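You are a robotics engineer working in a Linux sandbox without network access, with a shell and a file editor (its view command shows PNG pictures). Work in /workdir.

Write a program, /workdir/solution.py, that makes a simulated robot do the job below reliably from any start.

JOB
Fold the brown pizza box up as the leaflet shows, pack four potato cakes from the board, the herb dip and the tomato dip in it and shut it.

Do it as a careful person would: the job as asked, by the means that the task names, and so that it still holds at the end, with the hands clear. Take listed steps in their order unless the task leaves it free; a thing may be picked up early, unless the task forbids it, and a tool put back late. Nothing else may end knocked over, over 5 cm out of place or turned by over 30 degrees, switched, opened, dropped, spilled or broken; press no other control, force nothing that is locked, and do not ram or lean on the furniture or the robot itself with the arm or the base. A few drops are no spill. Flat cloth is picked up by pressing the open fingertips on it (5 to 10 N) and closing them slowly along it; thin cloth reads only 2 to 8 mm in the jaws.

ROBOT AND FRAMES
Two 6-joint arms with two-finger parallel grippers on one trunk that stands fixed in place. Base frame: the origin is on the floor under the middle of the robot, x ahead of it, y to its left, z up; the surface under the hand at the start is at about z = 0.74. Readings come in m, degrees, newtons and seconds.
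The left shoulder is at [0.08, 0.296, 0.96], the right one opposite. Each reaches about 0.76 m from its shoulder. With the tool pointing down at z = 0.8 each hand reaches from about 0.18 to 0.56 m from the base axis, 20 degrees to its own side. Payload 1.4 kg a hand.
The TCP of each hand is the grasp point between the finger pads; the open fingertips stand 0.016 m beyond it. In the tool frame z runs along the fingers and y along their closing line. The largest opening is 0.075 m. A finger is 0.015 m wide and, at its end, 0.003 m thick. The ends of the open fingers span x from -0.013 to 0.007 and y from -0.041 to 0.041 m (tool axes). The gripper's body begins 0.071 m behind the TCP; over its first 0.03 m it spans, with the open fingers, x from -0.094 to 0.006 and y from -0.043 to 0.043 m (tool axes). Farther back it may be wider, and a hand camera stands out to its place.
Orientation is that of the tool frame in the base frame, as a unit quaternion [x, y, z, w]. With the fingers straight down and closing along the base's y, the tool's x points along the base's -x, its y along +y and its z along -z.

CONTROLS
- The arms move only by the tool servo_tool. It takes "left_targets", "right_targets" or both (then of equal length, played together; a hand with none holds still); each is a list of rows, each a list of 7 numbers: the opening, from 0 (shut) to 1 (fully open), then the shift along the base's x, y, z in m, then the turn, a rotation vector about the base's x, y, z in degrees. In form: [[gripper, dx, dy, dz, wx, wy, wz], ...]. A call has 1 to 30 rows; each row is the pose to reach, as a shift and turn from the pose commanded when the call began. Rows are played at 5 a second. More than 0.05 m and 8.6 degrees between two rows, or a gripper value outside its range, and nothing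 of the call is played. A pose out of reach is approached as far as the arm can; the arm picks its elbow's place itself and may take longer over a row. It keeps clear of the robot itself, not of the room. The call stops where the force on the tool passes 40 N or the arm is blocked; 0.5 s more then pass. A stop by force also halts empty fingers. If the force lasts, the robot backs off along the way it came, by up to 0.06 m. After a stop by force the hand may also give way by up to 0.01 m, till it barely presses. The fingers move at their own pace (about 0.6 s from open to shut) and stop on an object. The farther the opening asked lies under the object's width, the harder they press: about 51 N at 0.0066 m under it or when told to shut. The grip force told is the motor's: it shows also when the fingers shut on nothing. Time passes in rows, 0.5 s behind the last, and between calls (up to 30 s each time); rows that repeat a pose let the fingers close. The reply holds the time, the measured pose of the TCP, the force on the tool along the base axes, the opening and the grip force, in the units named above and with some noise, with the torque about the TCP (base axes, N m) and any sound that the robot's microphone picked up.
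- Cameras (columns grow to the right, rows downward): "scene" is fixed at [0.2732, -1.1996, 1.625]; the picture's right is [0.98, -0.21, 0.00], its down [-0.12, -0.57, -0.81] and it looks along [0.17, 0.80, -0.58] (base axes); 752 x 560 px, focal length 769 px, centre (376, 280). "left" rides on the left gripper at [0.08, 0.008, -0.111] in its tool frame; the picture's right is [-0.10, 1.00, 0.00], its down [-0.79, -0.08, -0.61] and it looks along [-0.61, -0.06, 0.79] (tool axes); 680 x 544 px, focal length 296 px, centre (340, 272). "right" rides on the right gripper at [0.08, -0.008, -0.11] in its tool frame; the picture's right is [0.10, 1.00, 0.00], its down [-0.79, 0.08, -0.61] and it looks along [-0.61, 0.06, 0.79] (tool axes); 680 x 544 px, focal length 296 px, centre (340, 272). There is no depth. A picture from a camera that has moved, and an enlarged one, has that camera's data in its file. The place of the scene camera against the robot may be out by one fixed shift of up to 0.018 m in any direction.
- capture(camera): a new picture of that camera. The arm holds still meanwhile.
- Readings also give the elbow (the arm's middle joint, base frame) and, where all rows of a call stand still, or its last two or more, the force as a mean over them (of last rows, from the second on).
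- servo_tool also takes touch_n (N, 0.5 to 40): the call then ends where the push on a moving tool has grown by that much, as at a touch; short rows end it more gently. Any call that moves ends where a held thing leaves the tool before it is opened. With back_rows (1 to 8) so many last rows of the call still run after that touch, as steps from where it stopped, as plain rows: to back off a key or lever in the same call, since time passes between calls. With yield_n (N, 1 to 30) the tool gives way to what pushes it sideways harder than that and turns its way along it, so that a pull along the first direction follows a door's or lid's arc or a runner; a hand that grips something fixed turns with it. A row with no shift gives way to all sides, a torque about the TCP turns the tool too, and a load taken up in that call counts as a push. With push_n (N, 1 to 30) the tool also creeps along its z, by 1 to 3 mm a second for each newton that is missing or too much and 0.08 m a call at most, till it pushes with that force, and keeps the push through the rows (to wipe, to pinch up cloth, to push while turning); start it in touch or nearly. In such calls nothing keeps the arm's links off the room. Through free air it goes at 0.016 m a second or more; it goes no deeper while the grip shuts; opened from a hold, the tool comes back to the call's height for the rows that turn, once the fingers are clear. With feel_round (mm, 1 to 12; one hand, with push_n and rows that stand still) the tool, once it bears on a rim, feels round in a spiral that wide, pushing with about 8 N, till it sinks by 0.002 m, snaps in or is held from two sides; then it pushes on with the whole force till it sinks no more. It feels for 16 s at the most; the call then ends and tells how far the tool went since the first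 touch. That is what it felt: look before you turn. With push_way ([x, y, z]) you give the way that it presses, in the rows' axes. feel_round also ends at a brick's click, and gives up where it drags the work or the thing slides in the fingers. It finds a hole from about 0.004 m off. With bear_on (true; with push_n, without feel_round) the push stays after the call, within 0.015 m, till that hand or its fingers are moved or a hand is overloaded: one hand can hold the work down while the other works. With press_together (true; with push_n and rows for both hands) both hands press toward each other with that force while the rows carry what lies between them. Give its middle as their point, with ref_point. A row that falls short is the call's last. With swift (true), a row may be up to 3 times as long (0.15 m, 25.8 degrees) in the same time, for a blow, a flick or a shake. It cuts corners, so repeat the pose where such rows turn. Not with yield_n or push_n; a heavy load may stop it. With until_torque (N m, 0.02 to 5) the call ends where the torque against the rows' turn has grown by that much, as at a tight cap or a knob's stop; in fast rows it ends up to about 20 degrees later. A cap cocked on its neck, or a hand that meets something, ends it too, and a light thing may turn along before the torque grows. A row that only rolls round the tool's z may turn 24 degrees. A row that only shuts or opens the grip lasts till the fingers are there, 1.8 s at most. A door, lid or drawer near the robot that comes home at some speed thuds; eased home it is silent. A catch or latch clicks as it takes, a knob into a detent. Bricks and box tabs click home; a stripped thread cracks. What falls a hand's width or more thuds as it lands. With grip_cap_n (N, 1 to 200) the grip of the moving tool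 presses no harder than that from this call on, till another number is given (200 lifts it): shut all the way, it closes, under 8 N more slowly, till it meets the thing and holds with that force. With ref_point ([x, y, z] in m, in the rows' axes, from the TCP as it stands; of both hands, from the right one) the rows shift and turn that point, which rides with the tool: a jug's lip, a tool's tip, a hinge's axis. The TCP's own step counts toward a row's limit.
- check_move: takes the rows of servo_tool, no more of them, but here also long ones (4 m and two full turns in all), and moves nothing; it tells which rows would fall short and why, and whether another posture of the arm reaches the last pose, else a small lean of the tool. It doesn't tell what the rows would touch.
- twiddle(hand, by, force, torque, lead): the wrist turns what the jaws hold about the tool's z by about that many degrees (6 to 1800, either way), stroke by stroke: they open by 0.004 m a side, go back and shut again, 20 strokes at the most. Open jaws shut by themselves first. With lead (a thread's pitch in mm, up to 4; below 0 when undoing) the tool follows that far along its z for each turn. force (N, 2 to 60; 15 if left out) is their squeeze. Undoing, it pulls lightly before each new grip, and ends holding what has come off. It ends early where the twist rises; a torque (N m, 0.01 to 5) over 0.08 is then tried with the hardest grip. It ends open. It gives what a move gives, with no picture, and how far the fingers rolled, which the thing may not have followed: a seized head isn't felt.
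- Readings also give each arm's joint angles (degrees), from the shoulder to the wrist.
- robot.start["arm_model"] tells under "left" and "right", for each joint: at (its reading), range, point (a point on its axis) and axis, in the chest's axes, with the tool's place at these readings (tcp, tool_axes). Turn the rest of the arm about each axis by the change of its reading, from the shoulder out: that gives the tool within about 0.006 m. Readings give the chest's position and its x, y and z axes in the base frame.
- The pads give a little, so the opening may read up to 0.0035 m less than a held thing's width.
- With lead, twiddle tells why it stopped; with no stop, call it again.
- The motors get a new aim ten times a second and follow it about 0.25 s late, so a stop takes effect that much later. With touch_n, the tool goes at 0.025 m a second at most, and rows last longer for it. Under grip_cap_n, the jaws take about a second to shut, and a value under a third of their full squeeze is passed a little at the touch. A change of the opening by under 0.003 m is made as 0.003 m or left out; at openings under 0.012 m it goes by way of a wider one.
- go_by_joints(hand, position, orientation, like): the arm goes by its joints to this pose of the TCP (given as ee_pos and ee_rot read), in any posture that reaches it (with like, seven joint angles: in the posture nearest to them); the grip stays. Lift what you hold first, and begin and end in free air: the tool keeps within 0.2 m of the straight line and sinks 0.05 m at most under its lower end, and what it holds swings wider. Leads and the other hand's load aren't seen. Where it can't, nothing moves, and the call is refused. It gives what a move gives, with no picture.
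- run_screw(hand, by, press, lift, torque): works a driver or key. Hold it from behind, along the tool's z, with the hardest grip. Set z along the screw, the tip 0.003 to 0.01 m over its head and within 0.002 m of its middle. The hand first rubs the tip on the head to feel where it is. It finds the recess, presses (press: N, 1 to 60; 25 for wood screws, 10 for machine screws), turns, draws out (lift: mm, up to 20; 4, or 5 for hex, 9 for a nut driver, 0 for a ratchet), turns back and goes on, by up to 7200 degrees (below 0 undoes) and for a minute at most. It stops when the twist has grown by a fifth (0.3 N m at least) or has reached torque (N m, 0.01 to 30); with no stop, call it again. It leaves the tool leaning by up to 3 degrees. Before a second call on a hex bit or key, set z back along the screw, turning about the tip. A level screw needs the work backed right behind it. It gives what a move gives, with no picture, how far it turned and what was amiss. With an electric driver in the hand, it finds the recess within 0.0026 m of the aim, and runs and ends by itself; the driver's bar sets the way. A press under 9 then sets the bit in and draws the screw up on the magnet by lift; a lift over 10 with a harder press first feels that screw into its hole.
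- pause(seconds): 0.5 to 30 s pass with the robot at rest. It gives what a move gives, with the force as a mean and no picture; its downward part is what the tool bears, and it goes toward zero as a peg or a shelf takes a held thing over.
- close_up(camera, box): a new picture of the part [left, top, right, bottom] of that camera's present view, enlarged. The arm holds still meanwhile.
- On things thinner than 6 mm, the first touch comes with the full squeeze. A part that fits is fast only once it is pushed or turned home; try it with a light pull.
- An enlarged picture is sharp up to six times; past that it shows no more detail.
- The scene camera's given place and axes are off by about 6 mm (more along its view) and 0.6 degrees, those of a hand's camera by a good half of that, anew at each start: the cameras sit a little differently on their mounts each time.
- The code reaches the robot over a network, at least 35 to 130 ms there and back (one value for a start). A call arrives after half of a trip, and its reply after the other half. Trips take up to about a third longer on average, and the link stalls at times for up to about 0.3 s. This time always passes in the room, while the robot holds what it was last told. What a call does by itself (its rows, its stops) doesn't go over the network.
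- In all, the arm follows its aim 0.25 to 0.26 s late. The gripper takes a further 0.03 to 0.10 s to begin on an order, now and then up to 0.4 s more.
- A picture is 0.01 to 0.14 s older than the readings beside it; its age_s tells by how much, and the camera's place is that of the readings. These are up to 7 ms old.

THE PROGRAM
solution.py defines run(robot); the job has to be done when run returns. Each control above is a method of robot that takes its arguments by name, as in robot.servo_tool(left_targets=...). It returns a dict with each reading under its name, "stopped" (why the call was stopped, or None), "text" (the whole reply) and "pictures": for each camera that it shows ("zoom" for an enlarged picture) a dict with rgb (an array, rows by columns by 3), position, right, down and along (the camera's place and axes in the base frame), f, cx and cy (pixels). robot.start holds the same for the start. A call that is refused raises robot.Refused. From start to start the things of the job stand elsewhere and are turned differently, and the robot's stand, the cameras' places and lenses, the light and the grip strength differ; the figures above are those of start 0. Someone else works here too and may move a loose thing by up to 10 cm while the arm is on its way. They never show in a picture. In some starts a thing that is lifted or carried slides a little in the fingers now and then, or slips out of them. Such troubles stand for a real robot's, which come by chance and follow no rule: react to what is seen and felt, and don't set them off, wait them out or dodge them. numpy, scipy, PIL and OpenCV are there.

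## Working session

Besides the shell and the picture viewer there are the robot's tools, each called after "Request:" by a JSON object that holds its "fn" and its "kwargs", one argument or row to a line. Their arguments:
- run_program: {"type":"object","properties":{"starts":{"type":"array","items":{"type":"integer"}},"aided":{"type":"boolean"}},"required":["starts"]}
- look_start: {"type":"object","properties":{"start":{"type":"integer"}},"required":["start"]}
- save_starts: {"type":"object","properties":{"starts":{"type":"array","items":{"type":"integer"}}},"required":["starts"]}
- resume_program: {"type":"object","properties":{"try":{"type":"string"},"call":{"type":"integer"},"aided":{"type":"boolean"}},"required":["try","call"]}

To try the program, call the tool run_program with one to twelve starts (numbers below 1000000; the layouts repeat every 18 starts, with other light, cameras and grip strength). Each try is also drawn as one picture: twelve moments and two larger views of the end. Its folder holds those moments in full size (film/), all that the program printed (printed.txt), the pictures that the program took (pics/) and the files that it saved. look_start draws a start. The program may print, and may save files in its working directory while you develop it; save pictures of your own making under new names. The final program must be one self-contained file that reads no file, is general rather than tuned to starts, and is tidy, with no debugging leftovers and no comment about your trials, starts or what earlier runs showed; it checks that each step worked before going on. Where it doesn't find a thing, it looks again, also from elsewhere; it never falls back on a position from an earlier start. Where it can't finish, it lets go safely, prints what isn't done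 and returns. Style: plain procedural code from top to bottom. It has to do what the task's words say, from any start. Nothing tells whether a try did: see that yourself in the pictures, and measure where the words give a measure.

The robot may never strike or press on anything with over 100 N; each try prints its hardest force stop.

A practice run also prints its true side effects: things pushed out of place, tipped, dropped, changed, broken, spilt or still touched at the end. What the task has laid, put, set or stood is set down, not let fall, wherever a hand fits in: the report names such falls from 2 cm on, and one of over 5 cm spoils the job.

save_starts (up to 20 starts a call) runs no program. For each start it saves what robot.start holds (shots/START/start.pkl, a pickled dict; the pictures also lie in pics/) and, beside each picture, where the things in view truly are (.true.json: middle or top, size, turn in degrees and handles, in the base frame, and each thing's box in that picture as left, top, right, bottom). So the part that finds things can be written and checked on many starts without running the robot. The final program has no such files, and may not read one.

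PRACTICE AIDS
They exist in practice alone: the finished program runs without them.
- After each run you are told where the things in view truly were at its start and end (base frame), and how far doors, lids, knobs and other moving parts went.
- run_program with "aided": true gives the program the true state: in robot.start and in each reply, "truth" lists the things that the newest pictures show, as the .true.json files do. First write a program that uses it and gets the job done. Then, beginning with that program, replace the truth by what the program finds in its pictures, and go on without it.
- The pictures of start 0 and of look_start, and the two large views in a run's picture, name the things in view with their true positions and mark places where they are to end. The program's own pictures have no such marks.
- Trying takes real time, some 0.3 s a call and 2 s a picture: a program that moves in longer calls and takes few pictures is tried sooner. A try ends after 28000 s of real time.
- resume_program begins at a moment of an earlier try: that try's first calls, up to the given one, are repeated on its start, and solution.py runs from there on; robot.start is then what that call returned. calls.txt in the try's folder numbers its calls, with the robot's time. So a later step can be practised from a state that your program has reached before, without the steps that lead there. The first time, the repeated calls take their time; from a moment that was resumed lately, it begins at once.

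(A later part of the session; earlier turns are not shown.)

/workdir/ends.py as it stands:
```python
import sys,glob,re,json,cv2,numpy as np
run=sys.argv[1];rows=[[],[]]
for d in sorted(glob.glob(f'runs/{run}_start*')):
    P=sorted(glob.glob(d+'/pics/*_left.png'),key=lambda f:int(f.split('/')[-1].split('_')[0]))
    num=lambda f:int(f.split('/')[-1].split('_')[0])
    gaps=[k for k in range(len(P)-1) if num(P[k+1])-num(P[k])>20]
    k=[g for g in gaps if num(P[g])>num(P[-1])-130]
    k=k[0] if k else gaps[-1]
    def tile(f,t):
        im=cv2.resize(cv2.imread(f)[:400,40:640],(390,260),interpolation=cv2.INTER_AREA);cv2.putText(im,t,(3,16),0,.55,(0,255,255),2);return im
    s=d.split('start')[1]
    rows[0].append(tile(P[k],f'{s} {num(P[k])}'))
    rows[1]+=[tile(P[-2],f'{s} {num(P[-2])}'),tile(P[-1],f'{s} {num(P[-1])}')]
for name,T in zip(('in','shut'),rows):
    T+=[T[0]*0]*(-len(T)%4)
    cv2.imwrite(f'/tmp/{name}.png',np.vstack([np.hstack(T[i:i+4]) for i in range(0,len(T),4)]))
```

View /tmp/in.png

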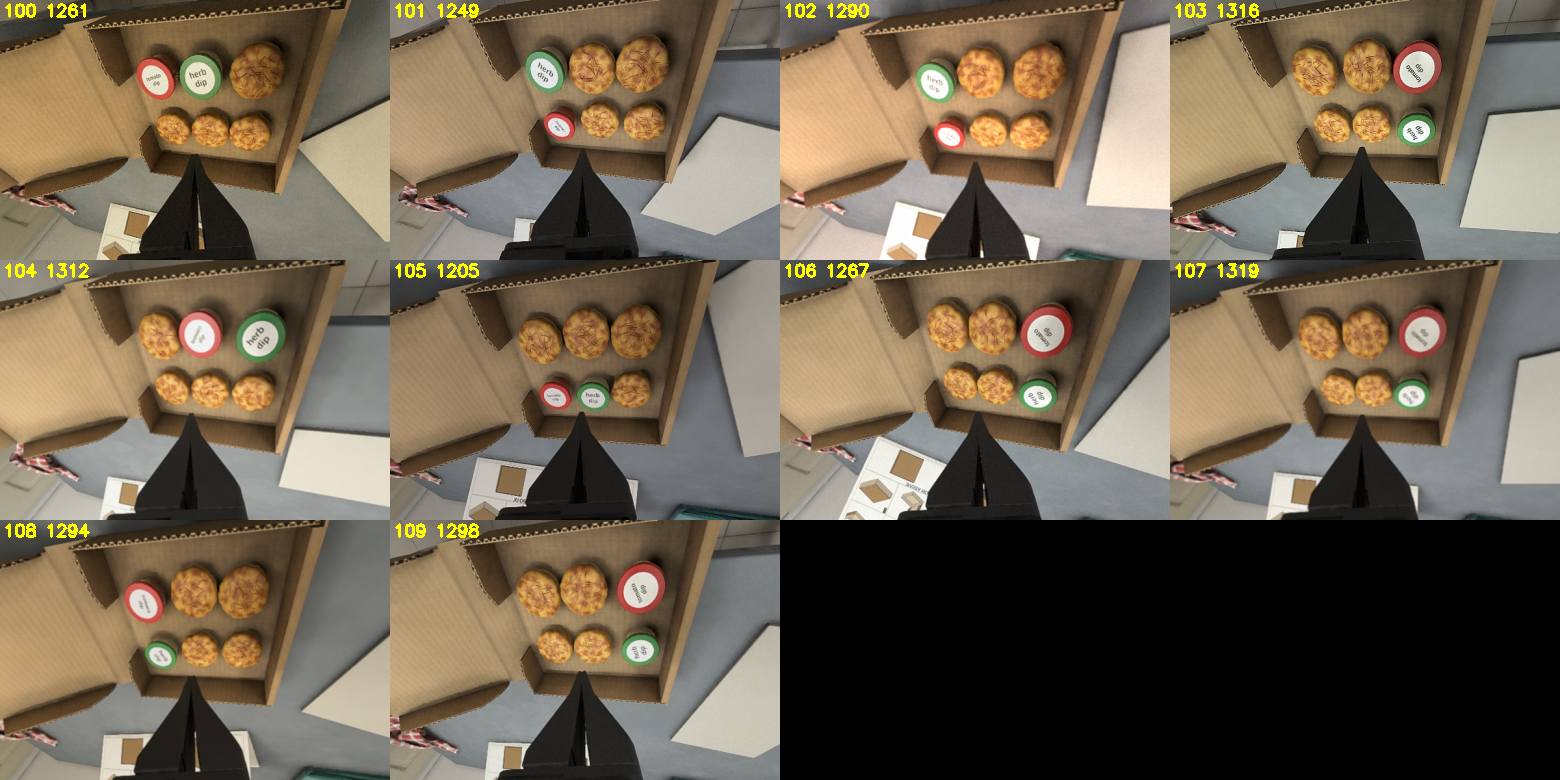

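View /tmp/shut.png

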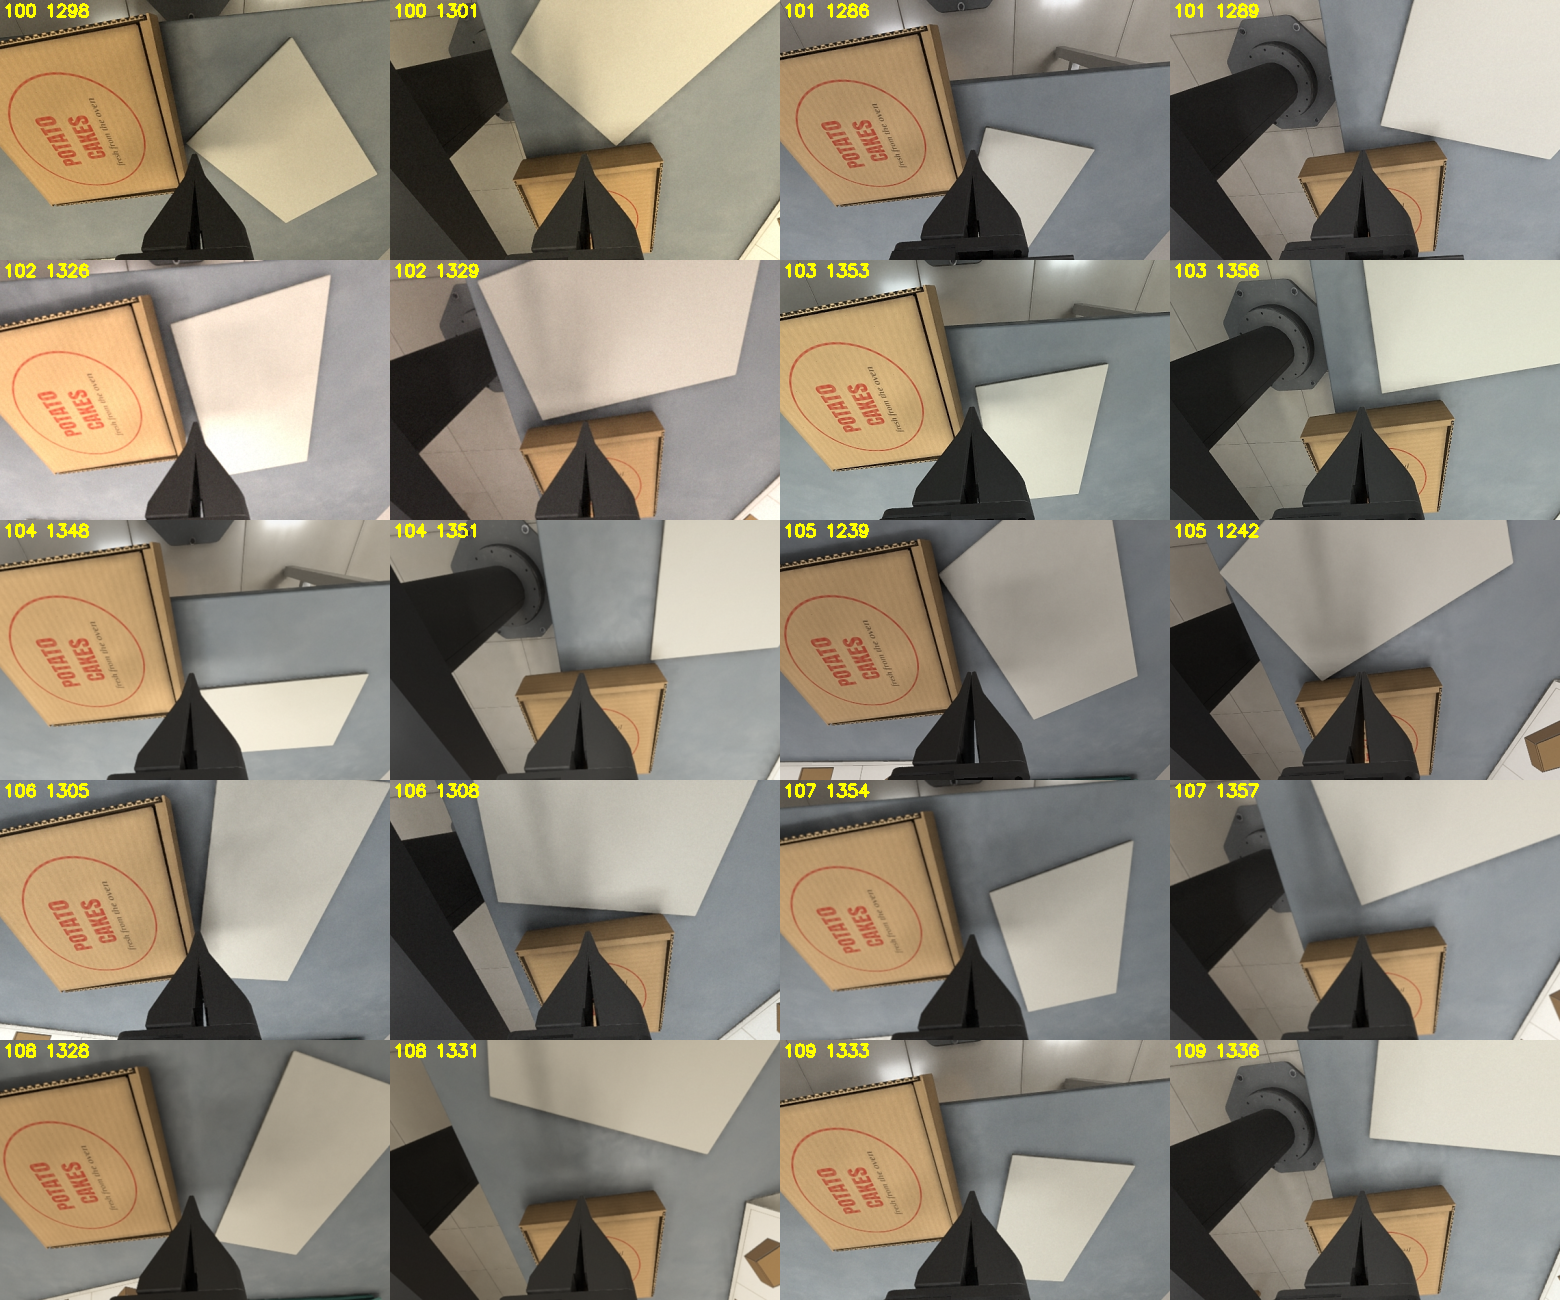

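Request:
{"fn": "run_program", "kwargs": {
  "starts": [110,111,112,113,114,115,116,117,124,136]
}}

```text
start 110: the program ran to its end; ended at 1710 s after 1177 calls; force stops 0; side effects: none; picture: runs/143_start110/film.png
truly, at the start (base frame, m): brown pizza box middle [0.472, -0.199, 0.741], turned 180.0 degrees; potato cake middle [0.529, 0.287, 0.758], turned 1.0 degrees; brown pizza box inside top [0.472, -0.2, 0.743], turned 180.0 degrees; potato cake middle [0.529, 0.2, 0.758], turned 141.0 degrees; potato cake middle [0.443, 0.283, 0.758], turned 71.0 degrees; potato cake middle [0.443, 0.195, 0.758], turned -149.0 degrees; herb dip middle [0.531, 0.109, 0.761], turned -179.0 degrees; tomato dip middle [0.445, 0.107, 0.761], turned -179.0 degrees; brown pizza box right front ear middle [0.351, -0.07, 0.741], turned to -0.0 degrees (shut 90.0, open 0.0); brown pizza box right side middle [0.35, -0.198, 0.741], turned to 0.0 degrees (shut 90.0, open 0.0); brown pizza box front wall middle [0.473, -0.071, 0.741], turned to -0.0 degrees (shut 90.0, open 0.0); brown pizza box wall top middle [0.474, -0.043, 0.741], turned to -0.0 degrees (shut 90.0, open 0.0); brown pizza box inner wall middle [0.474, -0.014, 0.741], turned to 0.0 degrees (shut 90.0, open 0.0); brown pizza box right back ear middle [0.349, -0.325, 0.741], turned to 0.0 degrees (shut 90.0, open 0.0); brown pizza box left front ear middle [0.595, -0.072, 0.741], turned to -0.0 degrees (shut 90.0, open 0.0); brown pizza box back wall middle [0.471, -0.326, 0.741], turned to -0.0 degrees (shut 90.0, open 0.0)
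truly, at the end (base frame, m): board middle [0.487, 0.196, 0.744], turned -179.0 degrees; brown pizza box wall top middle [0.394, 0.042, 0.793], turned to 78.7 degrees (shut 90.0, open 0.0); brown pizza box front wall middle [0.394, 0.045, 0.767], turned to 89.6 degrees (shut 90.0, open 0.0); brown pizza box inner wall middle [0.394, 0.038, 0.769], turned to 100.3 degrees (shut 90.0, open 0.0)
truly, parts that move: brown pizza box right front ear turns from 90 (shut) to 0 (open) degrees: -0 at the start, -0.8 to 163.7 on the way, 89.6 at the end; brown pizza box right side turns from 90 (shut) to 0 (open) degrees: 0 at the start, 0 to 129.4 on the way, 90.5 at the end; brown pizza box front wall turns from 90 (shut) to 0 (open) degrees: -0 at the start, -1 to 90.6 on the way, 89.6 at the end; brown pizza box wall top turns from 90 (shut) to 0 (open) degrees: -0 at the start, -0 to 81.4 on the way, 78.7 at the end; brown pizza box inner wall turns from 90 (shut) to 0 (open) degrees: 0 at the start, 0 to 125.8 on the way, 100.3 at the end; brown pizza box right back ear turns from 90 (shut) to 0 (open) degrees: 0 at the start, -0.4 to 161.7 on the way, 89.5 at the end; brown pizza box left front ear turns from 90 (shut) to 0 (open) degrees: -0 at the start, -30.5 to 158.4 on the way, 89.6 at the end; brown pizza box back wall turns from 90 (shut) to 0 (open) degrees: -0 at the start, -0.6 to 90.5 on the way, 87.6 at the end
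The box is folded, packed and shut.

start 111: the program ran to its end; ended at 1839 s after 1269 calls; force stops 1, the hardest at 40 N; side effects: none; picture: runs/143_start111/film.png
truly, at the start (base frame, m): brown pizza box middle [0.457, -0.194, 0.741], turned 170.0 degrees; potato cake middle [0.482, 0.121, 0.758], turned -156.0 degrees; brown pizza box inside top [0.457, -0.195, 0.743], turned 170.0 degrees; potato cake middle [0.421, 0.182, 0.758], turned 134.0 degrees; potato cake middle [0.485, 0.242, 0.758], turned -86.0 degrees; potato cake middle [0.546, 0.181, 0.758], turned -16.0 degrees; herb dip middle [0.55, 0.305, 0.761], turned -46.0 degrees; tomato dip middle [0.609, 0.243, 0.761], turned -46.0 degrees; brown pizza box right front ear middle [0.359, -0.047, 0.741], turned to -0.0 degrees (shut 90.0, open 0.0); brown pizza box right side middle [0.337, -0.173, 0.741], turned to 0.0 degrees (shut 90.0, open 0.0); brown pizza box front wall middle [0.479, -0.068, 0.741], turned to -0.0 degrees (shut 90.0, open 0.0); brown pizza box wall top middle [0.484, -0.04, 0.741], turned to -0.0 degrees (shut 90.0, open 0.0); brown pizza box inner wall middle [0.489, -0.012, 0.741], turned to 0.0 degrees (shut 90.0, open 0.0); brown pizza box right back ear middle [0.316, -0.298, 0.741], turned to 0.0 degrees (shut 90.0, open 0.0); brown pizza box back wall middle [0.436, -0.319, 0.741], turned to -0.0 degrees (shut 90.0, open 0.0); brown pizza box left front ear middle [0.599, -0.089, 0.741], turned to -0.0 degrees (shut 90.0, open 0.0)
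truly, at the end (base frame, m): board middle [0.516, 0.213, 0.744], turned -46.0 degrees; brown pizza box wall top middle [0.386, 0.024, 0.793], turned to 81.0 degrees (shut 90.0, open 0.0); brown pizza box front wall middle [0.386, 0.027, 0.767], turned to 89.5 degrees (shut 90.0, open 0.0); brown pizza box inner wall middle [0.387, 0.02, 0.768], turned to 98.1 degrees (shut 90.0, open 0.0); brown pizza box back wall middle [0.399, -0.177, 0.767], turned to 87.6 degrees (shut 90.0, open 0.0)
truly, parts that move: brown pizza box right front ear turns from 90 (shut) to 0 (open) degrees: -0 at the start, -1.2 to 163.6 on the way, 89.6 at the end; brown pizza box right side turns from 90 (shut) to 0 (open) degrees: 0 at the start, 0 to 128.7 on the way, 89.9 at the end; brown pizza box front wall turns from 90 (shut) to 0 (open) degrees: -0 at the start, -1 to 90.8 on the way, 89.5 at the end; brown pizza box wall top turns from 90 (shut) to 0 (open) degrees: -0 at the start, -0 to 84.2 on the way, 81 at the end; brown pizza box inner wall turns from 90 (shut) to 0 (open) degrees: 0 at the start, -0.8 to 121.4 on the way, 98.1 at the end; brown pizza box right back ear turns from 90 (shut) to 0 (open) degrees: 0 at the start, -0.1 to 161.9 on the way, 89.5 at the end; brown pizza box back wall turns from 90 (shut) to 0 (open) degrees: -0 at the start, -0.6 to 90.5 on the way, 87.6 at the end; brown pizza box left front ear turns from 90 (shut) to 0 (open) degrees: -0 at the start, -27.8 to 157.4 on the way, 89.6 at the end
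Hitch in roll_front: left hand would fall short: row 2, 3 (row 2: the arm would meet the robot's body; short by 0.009 m and 5.0 degrees; no clear posture reaches the last pose from here; it does with the tool turned by [-11.0, 9.0, -6.0] degrees about the base axes)
Hitch in lift_stroke: stopped in row 9 (right hand): the force on the tool passed its limit at 40 N (the readings are from after the stop); the commanded pose is now the measured one
The box is folded, packed and shut.

start 112: the program ran to its end; ended at 1749 s after 1179 calls; force stops 1, the hardest at 40 N; side effects: none; picture: runs/143_start112/film.png
truly, at the start (base frame, m): brown pizza box middle [0.509, -0.236, 0.741], turned 158.0 degrees; potato cake middle [0.569, 0.151, 0.758], turned -22.0 degrees; brown pizza box inside top [0.509, -0.237, 0.743], turned 158.0 degrees; potato cake middle [0.482, 0.069, 0.758], turned 48.0 degrees; potato cake middle [0.568, 0.065, 0.758], turned -92.0 degrees; potato cake middle [0.482, 0.155, 0.758], turned 118.0 degrees; herb dip middle [0.391, 0.071, 0.761], turned 88.0 degrees; tomato dip middle [0.394, 0.157, 0.761], turned 88.0 degrees; brown pizza box right side middle [0.396, -0.189, 0.741], turned to 0.0 degrees (shut 90.0, open 0.0); brown pizza box right front ear middle [0.445, -0.071, 0.741], turned to -0.0 degrees (shut 90.0, open 0.0); brown pizza box right back ear middle [0.348, -0.306, 0.741], turned to 0.0 degrees (shut 90.0, open 0.0); board middle [0.48, 0.111, 0.744], turned 88.0 degrees; brown pizza box front wall middle [0.558, -0.118, 0.741], turned to -0.0 degrees (shut 90.0, open 0.0); brown pizza box wall top middle [0.569, -0.091, 0.741], turned to -0.0 degrees (shut 90.0, open 0.0); brown pizza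 box inner wall middle [0.58, -0.065, 0.741], turned to 0.0 degrees (shut 90.0, open 0.0); brown pizza box back wall middle [0.461, -0.353, 0.741], turned to -0.0 degrees (shut 90.0, open 0.0)
truly, at the end (base frame, m): board middle [0.48, 0.112, 0.744], turned 88.0 degrees; brown pizza box wall top middle [0.393, 0.008, 0.793], turned to 86.8 degrees (shut 90.0, open 0.0); brown pizza box front wall middle [0.392, 0.012, 0.767], turned to 89.5 degrees (shut 90.0, open 0.0); brown pizza box inner wall middle [0.393, 0.005, 0.768], turned to 92.8 degrees (shut 90.0, open 0.0); brown pizza box back wall middle [0.41, -0.192, 0.767], turned to 87.6 degrees (shut 90.0, open 0.0)
truly, parts that move: brown pizza box right side turns from 90 (shut) to 0 (open) degrees: 0 at the start, 0 to 119 on the way, 89.9 at the end; brown pizza box right front ear turns from 90 (shut) to 0 (open) degrees: -0 at the start, -2.6 to 163.3 on the way, 89.6 at the end; brown pizza box right back ear turns from 90 (shut) to 0 (open) degrees: 0 at the start, -2.6 to 163.1 on the way, 89.5 at the end; brown pizza box front wall turns from 90 (shut) to 0 (open) degrees: -0 at the start, -1 to 90.6 on the way, 89.5 at the end; brown pizza box wall top turns from 90 (shut) to 0 (open) degrees: -0 at the start, -0 to 89.5 on the way, 86.8 at the end; brown pizza box inner wall turns from 90 (shut) to 0 (open) degrees: 0 at the start, -0.7 to 111.6 on the way, 92.8 at the end; brown pizza box back wall turns from 90 (shut) to 0 (open) degrees: -0 at the start, -0.5 to 90.5 on the way, 87.6 at the end; brown pizza box lid flap turns from 90 (shut) to 0 (open) degrees: 0 at the start, -0.1 to 99.9 on the way, 85 at the end
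Hitch in lift_stroke: stopped in row 15 (right hand): the force on the tool passed its limit at 40 N (the readings are from after the stop); the commanded pose is now the measured one
The box is folded, packed and shut.

start 113: the program ran to its end; ended at 1830 s after 1255 calls; force stops 0; side effects: none; picture: runs/143_start113/film.png
truly, at the start (base frame, m): brown pizza box middle [0.463, -0.121, 0.741], turned 173.0 degrees; potato cake middle [0.554, 0.169, 0.758], turned -106.0 degrees; brown pizza box inside top [0.463, -0.123, 0.743], turned 173.0 degrees; potato cake middle [0.468, 0.16, 0.758], turned -176.0 degrees; potato cake middle [0.463, 0.247, 0.758], turned -36.0 degrees; potato cake middle [0.548, 0.256, 0.758], turned 34.0 degrees; herb dip middle [0.455, 0.338, 0.761], turned 4.0 degrees; tomato dip middle [0.541, 0.344, 0.761], turned 4.0 degrees; brown pizza box right side middle [0.342, -0.107, 0.741], turned to 0.0 degrees (shut 90.0, open 0.0); brown pizza box right front ear middle [0.357, 0.02, 0.741], turned to -0.0 degrees (shut 90.0, open 0.0); brown pizza box right back ear middle [0.327, -0.233, 0.741], turned to 0.0 degrees (shut 90.0, open 0.0); brown pizza box front wall middle [0.478, 0.005, 0.741], turned to -0.0 degrees (shut 90.0, open 0.0); brown pizza box wall top middle [0.481, 0.034, 0.741], turned to -0.0 degrees (shut 90.0, open 0.0); brown pizza box back wall middle [0.449, -0.248, 0.741], turned to -0.0 degrees (shut 90.0, open 0.0); brown pizza box inner wall middle [0.485, 0.062, 0.741], turned to 0.0 degrees (shut 90.0, open 0.0); board middle [0.505, 0.253, 0.744], turned 4.0 degrees
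truly, at the end (base frame, m): board middle [0.505, 0.253, 0.744], turned 4.0 degrees; brown pizza box wall top middle [0.384, 0.033, 0.793], turned to 81.0 degrees (shut 90.0, open 0.0); brown pizza box front wall middle [0.384, 0.036, 0.767], turned to 89.5 degrees (shut 90.0, open 0.0); brown pizza box inner wall middle [0.384, 0.029, 0.768], turned to 98.2 degrees (shut 90.0, open 0.0)
truly, parts that move: brown pizza box right side turns from 90 (shut) to 0 (open) degrees: 0 at the start, 0 to 127.7 on the way, 90.1 at the end; brown pizza box right front ear turns from 90 (shut) to 0 (open) degrees: -0 at the start, -1.1 to 162.8 on the way, 89.6 at the end; brown pizza box right back ear turns from 90 (shut) to 0 (open) degrees: 0 at the start, -0.6 to 160.7 on the way, 89.5 at the end; brown pizza box front wall turns from 90 (shut) to 0 (open) degrees: -0 at the start, -0.9 to 90.6 on the way, 89.5 at the end; brown pizza box wall top turns from 90 (shut) to 0 (open) degrees: -0 at the start, -0 to 84.2 on the way, 81 at the end; brown pizza box back wall turns from 90 (shut) to 0 (open) degrees: -0 at the start, -0.8 to 90.5 on the way, 87.6 at the end; brown pizza box inner wall turns from 90 (shut) to 0 (open) degrees: 0 at the start, -1.2 to 123.3 on the way, 98.2 at the end; brown pizza box lid flap turns from 90 (shut) to 0 (open) degrees: 0 at the start, -0.1 to 102.4 on the way, 85.4 at the end
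Hitch in transfer: the cake is not where it was
The box is folded, packed and shut.

start 114: the program ran to its end; ended at 1924 s after 1319 calls; force stops 0; side effects: none; picture: runs/143_start114/film.png
truly, at the start (base frame, m): brown pizza box middle [0.481, -0.189, 0.741], turned 165.0 degrees; potato cake middle [0.372, 0.106, 0.758], turned 145.0 degrees; brown pizza box inside top [0.481, -0.19, 0.743], turned 165.0 degrees; potato cake middle [0.457, 0.083, 0.758], turned -75.0 degrees; potato cake middle [0.476, 0.167, 0.758], turned -145.0 degrees; potato cake middle [0.392, 0.19, 0.758], turned 75.0 degrees; herb dip middle [0.564, 0.144, 0.761], turned -105.0 degrees; tomato dip middle [0.542, 0.061, 0.761], turned -105.0 degrees; brown pizza box right side middle [0.363, -0.157, 0.741], turned to 0.0 degrees (shut 90.0, open 0.0); brown pizza box right front ear middle [0.395, -0.034, 0.741], turned to -0.0 degrees (shut 90.0, open 0.0); brown pizza box right back ear middle [0.331, -0.28, 0.741], turned to 0.0 degrees (shut 90.0, open 0.0); brown pizza box front wall middle [0.513, -0.065, 0.741], turned to -0.0 degrees (shut 90.0, open 0.0); brown pizza box wall top middle [0.521, -0.038, 0.741], turned to -0.0 degrees (shut 90.0, open 0.0); brown pizza box inner wall middle [0.528, -0.01, 0.741], turned to 0.0 degrees (shut 90.0, open 0.0); brown pizza box back wall middle [0.449, -0.312, 0.741], turned to -0.0 degrees (shut 90.0, open 0.0); board middle [0.468, 0.125, 0.744], turned -105.0 degrees
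truly, at the end (base frame, m): board middle [0.468, 0.125, 0.744], turned -105.0 degrees; brown pizza box wall top middle [0.396, 0.018, 0.793], turned to 83.8 degrees (shut 90.0, open 0.0); brown pizza box front wall middle [0.396, 0.021, 0.767], turned to 89.5 degrees (shut 90.0, open 0.0); brown pizza box inner wall middle [0.397, 0.014, 0.768], turned to 95.3 degrees (shut 90.0, open 0.0); brown pizza box back wall middle [0.413, -0.183, 0.767], turned to 87.6 degrees (shut 90.0, open 0.0)
truly, parts that move: brown pizza box right side turns from 90 (shut) to 0 (open) degrees: 0 at the start, 0 to 128.9 on the way, 89.7 at the end; brown pizza box right front ear turns from 90 (shut) to 0 (open) degrees: -0 at the start, -1 to 163.7 on the way, 89.6 at the end; brown pizza box right back ear turns from 90 (shut) to 0 (open) degrees: 0 at the start, -1 to 90.1 on the way, 89.5 at the end; brown pizza box front wall turns from 90 (shut) to 0 (open) degrees: -0 at the start, -1 to 90.9 on the way, 89.5 at the end; brown pizza box wall top turns from 90 (shut) to 0 (open) degrees: -0 at the start, -0 to 86.9 on the way, 83.8 at the end; brown pizza box inner wall turns from 90 (shut) to 0 (open) degrees: 0 at the start, 0 to 121.6 on the way, 95.3 at the end; brown pizza box back wall turns from 90 (shut) to 0 (open) degrees: -0 at the start, -0.4 to 90.5 on the way, 87.6 at the end; brown pizza box lid flap turns from 90 (shut) to 0 (open) degrees: 0 at the start, 0 to 105.2 on the way, 85.5 at the end
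The box is folded, packed and shut.

start 115: the program ran to its end; ended at 2003 s after 1403 calls; force stops 1, the hardest at 40 N; side effects: potato cake broken; picture: runs/143_start115/film.png
truly, at the start (base frame, m): brown pizza box middle [0.503, -0.127, 0.741], turned 165.0 degrees; potato cake middle [0.532, 0.292, 0.758], turned 98.0 degrees; brown pizza box inside top [0.502, -0.129, 0.743], turned 165.0 degrees; potato cake middle [0.503, 0.211, 0.758], turned 28.0 degrees; potato cake middle [0.584, 0.178, 0.758], turned -112.0 degrees; potato cake middle [0.614, 0.259, 0.758], turned -42.0 degrees; herb dip middle [0.418, 0.243, 0.761], turned 68.0 degrees; tomato dip middle [0.45, 0.323, 0.761], turned 68.0 degrees; brown pizza box right side middle [0.384, -0.096, 0.741], turned to 0.0 degrees (shut 90.0, open 0.0); board middle [0.516, 0.251, 0.744], turned 68.0 degrees; brown pizza box right front ear middle [0.417, 0.027, 0.741], turned to -0.0 degrees (shut 90.0, open 0.0); brown pizza box right back ear middle [0.352, -0.218, 0.741], turned to 0.0 degrees (shut 90.0, open 0.0); brown pizza box front wall middle [0.535, -0.004, 0.741], turned to -0.0 degrees (shut 90.0, open 0.0); brown pizza box back wall middle [0.47, -0.25, 0.741], turned to -0.0 degrees (shut 90.0, open 0.0); brown pizza box right lid wing middle [0.329, -0.343, 0.741], turned to 0.0 degrees (shut 90.0, open 0.0); brown pizza box wall top middle [0.543, 0.024, 0.741], turned to -0.0 degrees (shut 90.0, open 0.0)
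truly, at the end (base frame, m): board middle [0.516, 0.251, 0.744], turned 68.0 degrees; brown pizza box wall top middle [0.39, 0.029, 0.793], turned to 90.0 degrees (shut 90.0, open 0.0); brown pizza box front wall middle [0.39, 0.032, 0.767], turned to 89.4 degrees (shut 90.0, open 0.0); brown pizza box inner wall middle [0.39, 0.025, 0.767], turned to 89.2 degrees (shut 90.0, open 0.0); brown pizza box back wall middle [0.406, -0.172, 0.767], turned to 87.6 degrees (shut 90.0, open 0.0)
truly, parts that move: brown pizza box right side turns from 90 (shut) to 0 (open) degrees: 0 at the start, 0 to 129.1 on the way, 90 at the end; brown pizza box right front ear turns from 90 (shut) to 0 (open) degrees: -0 at the start, -1.1 to 163.4 on the way, 89.6 at the end; brown pizza box right back ear turns from 90 (shut) to 0 (open) degrees: 0 at the start, -0.1 to 162.5 on the way, 89.5 at the end; brown pizza box front wall turns from 90 (shut) to 0 (open) degrees: -0 at the start, -0.3 to 90.7 on the way, 89.4 at the end; brown pizza box back wall turns from 90 (shut) to 0 (open) degrees: -0 at the start, -0.3 to 90.5 on the way, 87.6 at the end; brown pizza box right lid wing turns from 90 (shut) to 0 (open) degrees: 0 at the start, 0 to 126.3 on the way, 91.1 at the end; brown pizza box wall top turns from 90 (shut) to 0 (open) degrees: -0 at the start, -0 to 96.6 on the way, 90 at the end; brown pizza box lid flap turns from 90 (shut) to 0 (open) degrees: 0 at the start, 0 to 105.9 on the way, 85.5 at the end
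Hitch in lift_stroke: stopped in row 13 (right hand): the force on the tool passed its limit at 40 N (the readings are from after the stop); the commanded pose is now the measured one
Hitch in roll_front: right hand would fall short: row 7, 8, 9 (row 7: the arm would meet the other arm; short by 0.015 m and 2.0 degrees; no clear posture reaches the last pose from here; it does with the tool turned by [10.0, 11.0, -1.0] degrees about the base axes)
Hitch in transfer: the cake is not in the fingers
The box is folded, packed and shut.

start 116: the program ran to its end; ended at 1806 s after 1192 calls; force stops 0; side effects: none; picture: runs/143_start116/film.png
truly, at the start (base frame, m): brown pizza box middle [0.493, -0.147, 0.741], turned -161.0 degrees; potato cake middle [0.434, 0.154, 0.758], turned 156.0 degrees; brown pizza box inside top [0.493, -0.149, 0.743], turned -161.0 degrees; potato cake middle [0.524, 0.234, 0.758], turned -134.0 degrees; potato cake middle [0.522, 0.148, 0.758], turned -64.0 degrees; potato cake middle [0.438, 0.24, 0.758], turned 86.0 degrees; herb dip middle [0.615, 0.229, 0.761], turned -94.0 degrees; tomato dip middle [0.61, 0.143, 0.761], turned -94.0 degrees; brown pizza box right front ear middle [0.336, -0.066, 0.741], turned to -0.0 degrees (shut 90.0, open 0.0); brown pizza box right side middle [0.377, -0.187, 0.741], turned to 0.0 degrees (shut 90.0, open 0.0); brown pizza box front wall middle [0.452, -0.027, 0.741], turned to -0.0 degrees (shut 90.0, open 0.0); brown pizza box wall top middle [0.442, 0.001, 0.741], turned to -0.0 degrees (shut 90.0, open 0.0); brown pizza box inner wall middle [0.433, 0.027, 0.741], turned to 0.0 degrees (shut 90.0, open 0.0); board middle [0.525, 0.191, 0.744], turned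 -94.0 degrees; brown pizza box right back ear middle [0.418, -0.307, 0.741], turned to 0.0 degrees (shut 90.0, open 0.0); brown pizza box left front ear middle [0.567, 0.013, 0.741], turned to -0.0 degrees (shut 90.0, open 0.0)
truly, at the end (base frame, m): board middle [0.525, 0.191, 0.744], turned -94.0 degrees; brown pizza box wall top middle [0.392, 0.017, 0.793], turned to 83.4 degrees (shut 90.0, open 0.0); brown pizza box front wall middle [0.392, 0.02, 0.767], turned to 89.5 degrees (shut 90.0, open 0.0); brown pizza box inner wall middle [0.392, 0.013, 0.768], turned to 95.8 degrees (shut 90.0, open 0.0); brown pizza box back wall middle [0.404, -0.184, 0.767], turned to 87.6 degrees (shut 90.0, open 0.0)
truly, parts that move: brown pizza box right front ear turns from 90 (shut) to 0 (open) degrees: -0 at the start, -1.3 to 164.4 on the way, 89.6 at the end; brown pizza box right side turns from 90 (shut) to 0 (open) degrees: 0 at the start, 0 to 122.9 on the way, 89.7 at the end; brown pizza box front wall turns from 90 (shut) to 0 (open) degrees: -0 at the start, -1.7 to 90.6 on the way, 89.5 at the end; brown pizza box wall top turns from 90 (shut) to 0 (open) degrees: -0 at the start, -0 to 86.3 on the way, 83.4 at the end; brown pizza box inner wall turns from 90 (shut) to 0 (open) degrees: 0 at the start, -1.2 to 121.1 on the way, 95.8 at the end; brown pizza box right back ear turns from 90 (shut) to 0 (open) degrees: 0 at the start, -1.3 to 90.2 on the way, 89.5 at the end; brown pizza box left front ear turns from 90 (shut) to 0 (open) degrees: -0 at the start, -29.2 to 159.6 on the way, 89.6 at the end; brown pizza box back wall turns from 90 (shut) to 0 (open) degrees: -0 at the start, -0.4 to 90.5 on the way, 87.6 at the end
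The box is folded, packed and shut.

start 117: the program ran to its end; ended at 1928 s after 1346 calls; force stops 1, the hardest at 40 N; side effects: none; picture: runs/143_start117/film.png
truly, at the start (base frame, m): brown pizza box middle [0.489, -0.259, 0.741], turned 173.0 degrees; potato cake middle [0.404, 0.014, 0.758], turned 162.0 degrees; brown pizza box inside top [0.489, -0.261, 0.743], turned 173.0 degrees; potato cake middle [0.492, 0.016, 0.758], turned -58.0 degrees; potato cake middle [0.399, 0.1, 0.758], turned 92.0 degrees; potato cake middle [0.486, 0.101, 0.758], turned -128.0 degrees; herb dip middle [0.577, 0.105, 0.761], turned -88.0 degrees; tomato dip middle [0.58, 0.019, 0.761], turned -88.0 degrees; brown pizza box right front ear middle [0.384, -0.118, 0.741], turned to -0.0 degrees (shut 90.0, open 0.0); brown pizza box right side middle [0.368, -0.244, 0.741], turned to 0.0 degrees (shut 90.0, open 0.0); brown pizza box front wall middle [0.505, -0.133, 0.741], turned to -0.0 degrees (shut 90.0, open 0.0); brown pizza box wall top middle [0.509, -0.104, 0.741], turned to -0.0 degrees (shut 90.0, open 0.0); brown pizza box inner wall middle [0.512, -0.076, 0.741], turned to 0.0 degrees (shut 90.0, open 0.0); brown pizza box right back ear middle [0.352, -0.37, 0.741], turned to 0.0 degrees (shut 90.0, open 0.0); brown pizza box back wall middle [0.473, -0.386, 0.741], turned to -0.0 degrees (shut 90.0, open 0.0); board middle [0.49, 0.059, 0.744], turned -88.0 degrees
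truly, at the end (base frame, m): brown pizza box back wall middle [0.347, -0.25, 0.767], turned to 87.6 degrees (shut 90.0, open 0.0); board middle [0.49, 0.059, 0.744], turned -88.0 degrees; brown pizza box right lid wing middle [0.25, -0.157, 0.769], turned to 90.5 degrees (shut 90.0, open 0.0); brown pizza box right side middle [0.245, -0.153, 0.767], turned to 89.8 degrees (shut 90.0, open 0.0); brown pizza box lid middle [0.342, -0.155, 0.789], turned to 94.3 degrees (shut 90.0, open 0.0); brown pizza box wall top middle [0.337, -0.049, 0.793], turned to 82.8 degrees (shut 90.0, open 0.0); brown pizza box front wall middle [0.337, -0.046, 0.767], turned to 89.5 degrees (shut 90.0, open 0.0)
truly, parts that move: brown pizza box right front ear turns from 90 (shut) to 0 (open) degrees: -0 at the start, -0.8 to 164.1 on the way, 89.6 at the end; brown pizza box right side turns from 90 (shut) to 0 (open) degrees: 0 at the start, 0 to 127.6 on the way, 89.8 at the end; brown pizza box front wall turns from 90 (shut) to 0 (open) degrees: -0 at the start, -0.2 to 90.6 on the way, 89.5 at the end; brown pizza box wall top turns from 90 (shut) to 0 (open) degrees: -0 at the start, -1 to 87.2 on the way, 82.8 at the end; brown pizza box inner wall turns from 90 (shut) to 0 (open) degrees: 0 at the start, -0.4 to 128.9 on the way, 96.4 at the end; brown pizza box right back ear turns from 90 (shut) to 0 (open) degrees: 0 at the start, -0.8 to 162.4 on the way, 89.5 at the end; brown pizza box back wall turns from 90 (shut) to 0 (open) degrees: -0 at the start, -0.8 to 90.5 on the way, 87.6 at the end; brown pizza box right lid wing turns from 90 (shut) to 0 (open) degrees: 0 at the start, 0 to 125.1 on the way, 90.5 at the end
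Hitch in lift_stroke: stopped in row 15 (right hand): the force on the tool passed its limit at 40 N (the readings are from after the stop); the commanded pose is now the measured one
Hitch in transfer: stopped in row 8 (left hand): the held thing left the tool; the commanded pose is now the measured one
The box is folded, packed and shut.

start 124: the program ran to its end; ended at 1855 s after 1274 calls; force stops 2, the hardest at 47 N; side effects: none; picture: runs/143_start124/film.png
truly, at the start (base frame, m): brown pizza box middle [0.386, -0.291, 0.741], turned 171.0 degrees; potato cake middle [0.356, 0.113, 0.758], turned -140.0 degrees; brown pizza box inside top [0.386, -0.293, 0.743], turned 171.0 degrees; potato cake middle [0.271, 0.13, 0.758], turned 80.0 degrees; potato cake middle [0.344, 0.028, 0.758], turned -70.0 degrees; potato cake middle [0.257, 0.045, 0.758], turned 150.0 degrees; herb dip middle [0.446, 0.098, 0.761], turned -100.0 degrees; tomato dip middle [0.43, 0.013, 0.761], turned -100.0 degrees; brown pizza box front wall middle [0.405, -0.165, 0.741], turned to -0.0 degrees (shut 90.0, open 0.0); brown pizza box wall top middle [0.409, -0.137, 0.741], turned to -0.0 degrees (shut 90.0, open 0.0); brown pizza box inner wall middle [0.414, -0.109, 0.741], turned to 0.0 degrees (shut 90.0, open 0.0); brown pizza box right front ear middle [0.284, -0.147, 0.741], turned to -0.0 degrees (shut 90.0, open 0.0); brown pizza box right side middle [0.265, -0.273, 0.741], turned to 0.0 degrees (shut 90.0, open 0.0); brown pizza box left front ear middle [0.526, -0.183, 0.741], turned to -0.0 degrees (shut 90.0, open 0.0); brown pizza box left side middle [0.507, -0.309, 0.741], turned to 0.0 degrees (shut 90.0, open 0.0); brown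 pizza box back wall middle [0.367, -0.417, 0.741], turned to -0.0 degrees (shut 90.0, open 0.0)
truly, at the end (base frame, m): brown pizza box back wall middle [0.337, -0.245, 0.767], turned to 88.3 degrees (shut 90.0, open 0.0); board middle [0.352, 0.072, 0.744], turned -100.0 degrees; brown pizza box lid middle [0.334, -0.149, 0.789], turned to 93.6 degrees (shut 90.0, open 0.0); brown pizza box right side middle [0.237, -0.146, 0.767], turned to 89.8 degrees (shut 90.0, open 0.0); brown pizza box wall top middle [0.33, -0.044, 0.793], turned to 78.4 degrees (shut 90.0, open 0.0); brown pizza box front wall middle [0.33, -0.041, 0.767], turned to 89.6 degrees (shut 90.0, open 0.0)
truly, parts that move: brown pizza box front wall turns from 90 (shut) to 0 (open) degrees: -0 at the start, -0.3 to 90.7 on the way, 89.6 at the end; brown pizza box wall top turns from 90 (shut) to 0 (open) degrees: -0 at the start, -0.9 to 81.6 on the way, 78.4 at the end; brown pizza box inner wall turns from 90 (shut) to 0 (open) degrees: 0 at the start, -0.3 to 121.4 on the way, 101.5 at the end; brown pizza box right front ear turns from 90 (shut) to 0 (open) degrees: -0 at the start, -1.2 to 163.6 on the way, 89.6 at the end; brown pizza box right side turns from 90 (shut) to 0 (open) degrees: 0 at the start, 0 to 115 on the way, 89.8 at the end; brown pizza box left front ear turns from 90 (shut) to 0 (open) degrees: -0 at the start, -28.6 to 160.4 on the way, 89.6 at the end; brown pizza box left side turns from 90 (shut) to 0 (open) degrees: 0 at the start, 0 to 148.3 on the way, 89.5 at the end; brown pizza box back wall turns from 90 (shut) to 0 (open) degrees: -0 at the start, -0.5 to 90.6 on the way, 88.3 at the end
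Hitch in lift_stroke: stopped in row 14 (right hand): the force on the tool passed its limit at 40 N (the readings are from after the stop); the commanded pose is now the measured one
Hitch in transfer: the cake is not where it was
Hitch in close_lid: stopped in row 6 (right hand): the force on the tool passed its limit at 47 N (the readings are from after the stop); the commanded pose is now the measured one
The box is folded, packed and shut.

start 136: the program ran to its end; ended at 1949 s after 1340 calls; force stops 5, the hardest at 40 N; side effects: none; picture: runs/143_start136/film.png
truly, at the start (base frame, m): brown pizza box middle [0.489, -0.244, 0.741], turned 161.0 degrees; potato cake middle [0.381, 0.143, 0.758], turned 165.0 degrees; brown pizza box inside top [0.488, -0.245, 0.743], turned 161.0 degrees; potato cake middle [0.444, 0.085, 0.758], turned 95.0 degrees; potato cake middle [0.506, 0.146, 0.758], turned -45.0 degrees; potato cake middle [0.443, 0.205, 0.758], turned 25.0 degrees; herb dip middle [0.381, 0.019, 0.761], turned 135.0 degrees; tomato dip middle [0.319, 0.08, 0.761], turned 135.0 degrees; brown pizza box right side middle [0.373, -0.205, 0.741], turned to 0.0 degrees (shut 90.0, open 0.0); brown pizza box right front ear middle [0.414, -0.084, 0.741], turned to -0.0 degrees (shut 90.0, open 0.0); brown pizza box right back ear middle [0.333, -0.325, 0.741], turned to 0.0 degrees (shut 90.0, open 0.0); brown pizza box front wall middle [0.529, -0.123, 0.741], turned to -0.0 degrees (shut 90.0, open 0.0); brown pizza box wall top middle [0.539, -0.096, 0.741], turned to -0.0 degrees (shut 90.0, open 0.0); brown pizza box back wall middle [0.448, -0.364, 0.741], turned to -0.0 degrees (shut 90.0, open 0.0); brown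 pizza box inner wall middle [0.548, -0.069, 0.741], turned to 0.0 degrees (shut 90.0, open 0.0); brown pizza box left side middle [0.605, -0.283, 0.741], turned to 0.0 degrees (shut 90.0, open 0.0)
truly, at the end (base frame, m): board middle [0.412, 0.127, 0.744], turned 133.0 degrees; brown pizza box back wall middle [0.345, -0.237, 0.767], turned to 87.9 degrees (shut 90.0, open 0.0); brown pizza box wall top middle [0.33, -0.036, 0.793], turned to 85.4 degrees (shut 90.0, open 0.0); brown pizza box right lid wing middle [0.246, -0.145, 0.769], turned to 90.9 degrees (shut 90.0, open 0.0); brown pizza box front wall middle [0.33, -0.033, 0.767], turned to 89.5 degrees (shut 90.0, open 0.0); brown pizza box right side middle [0.241, -0.141, 0.767], turned to 89.9 degrees (shut 90.0, open 0.0); brown pizza box lid middle [0.338, -0.141, 0.789], turned to 94.1 degrees (shut 90.0, open 0.0); brown pizza box inner wall middle [0.331, -0.04, 0.768], turned to 93.8 degrees (shut 90.0, open 0.0)
truly, parts that move: brown pizza box right side turns from 90 (shut) to 0 (open) degrees: 0 at the start, 0 to 126.3 on the way, 89.9 at the end; brown pizza box right front ear turns from 90 (shut) to 0 (open) degrees: -0 at the start, -1.3 to 163 on the way, 89.6 at the end; brown pizza box right back ear turns from 90 (shut) to 0 (open) degrees: 0 at the start, -0.6 to 162.4 on the way, 89.5 at the end; brown pizza box front wall turns from 90 (shut) to 0 (open) degrees: -0 at the start, -1 to 90.5 on the way, 89.5 at the end; brown pizza box wall top turns from 90 (shut) to 0 (open) degrees: -0 at the start, -0 to 89.7 on the way, 85.4 at the end; brown pizza box back wall turns from 90 (shut) to 0 (open) degrees: -0 at the start, -0.4 to 90.5 on the way, 87.9 at the end; brown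 pizza box inner wall turns from 90 (shut) to 0 (open) degrees: 0 at the start, -1.3 to 121.4 on the way, 93.8 at the end; brown pizza box left side turns from 90 (shut) to 0 (open) degrees: 0 at the start, 0 to 147.4 on the way, 89.6 at the end
Hitch in lift_stroke: stopped in row 17 (right hand): the force on the tool passed its limit at 40 N (the readings are from after the stop); the commanded pose is now the measured one
Hitch in lift_stroke: stopped in row 18 (right hand): the force on the tool passed its limit at 40 N (the readings are from after the stop); the commanded pose is now the measured one
Hitch in lift_stroke: stopped in row 18 (right hand): the force on the tool passed its limit at 40 N (the readings are from after the stop); the commanded pose is now the measured one
Hitch in lift_stroke: stopped in row 17 (right hand): the force on the tool passed its limit at 40 N (the readings are from after the stop); the commanded pose is now the measured one
Hitch in lift_stroke: stopped in row 17 (right hand): the force on the tool passed its limit at 40 N (the readings are from after the stop); the commanded pose is now the measured one
The box is folded, packed and shut.
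```

```bash
cd /workdir && cmp solution.py old/final_v1.py && echo same && python ends.py 143 && ls runs/143_start115 runs/143_start115/pics | head -120 && cat runs/143_start115/printed.txt
```

```text
same
runs/143_start115:
calls.txt
film
film.png
pics
printed.txt
solution.py

runs/143_start115/pics:
000_left.json
000_left.png
000_right.json
000_right.png
000_scene.json
000_scene.png
006_scene.json
006_scene.png
009_left.json
009_left.png
013_left.json
013_left.png
016_left.json
016_left.png
020_left.json
020_left.png
023_left.json
023_left.png
028_left.json
028_left.png
031_left.json
031_left.png
035_left.json
035_left.png
038_left.json
038_left.png
042_left.json
042_left.png
048_right.json
048_right.png
051_right.json
051_right.png
055_right.json
055_right.png
058_right.json
058_right.png
062_right.json
062_right.png
065_right.json
065_right.png
069_right.json
069_right.png
072_right.json
072_right.png
076_right.json
076_right.png
079_scene.json
079_scene.png
083_left.json
083_left.png
087_left.json
087_left.png
091_left.json
091_left.png
094_left.json
094_left.png
1006_right.json
1006_right.png
1009_right.json
1009_right.png
1023_right.json
1023_right.png
1026_right.json
1026_right.png
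1037_right.json
1037_right.png
1040_right.json
1040_right.png
1053_right.json
1053_right.png
1056_right.json
1056_right.png
1070_right.json
1070_right.png
1073_right.json
1073_right.png
1092_right.json
1092_right.png
1095_right.json
1095_right.png
1106_right.json
1106_right.png
1109_right.json
1109_right.png
110_right.json
110_right.png
1123_right.json
1123_right.png
1126_right.json
1126_right.png
1139_right.json
1139_right.png
1142_right.json
1142_right.png
114_right.json
114_right.png
1155_right.json
1155_right.png
1158_right.json
1158_right.png
1172_right.json
1172_right.png
1175_right.json
1175_right.png
1188_right.json
1188_right.png
1191_right.json
1191_right.png
1204_right.json
1204_right.png
1207_right.json
Hitch in lift_stroke: stopped in row 13 (right hand): the force on the tool passed its limit at 40 N (the readings are from after the stop); the commanded pose is now the measured one
Hitch in roll_front: right hand would fall short: row 7, 8, 9 (row 7: the arm would meet the other arm; short by 0.015 m and 2.0 degrees; no clear posture reaches the last pose from here; it does with the tool turned by [10.0, 11.0, -1.0] degrees about the base axes)
Hitch in transfer: the cake is not in the fingers
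The box is folded, packed and shut.
```

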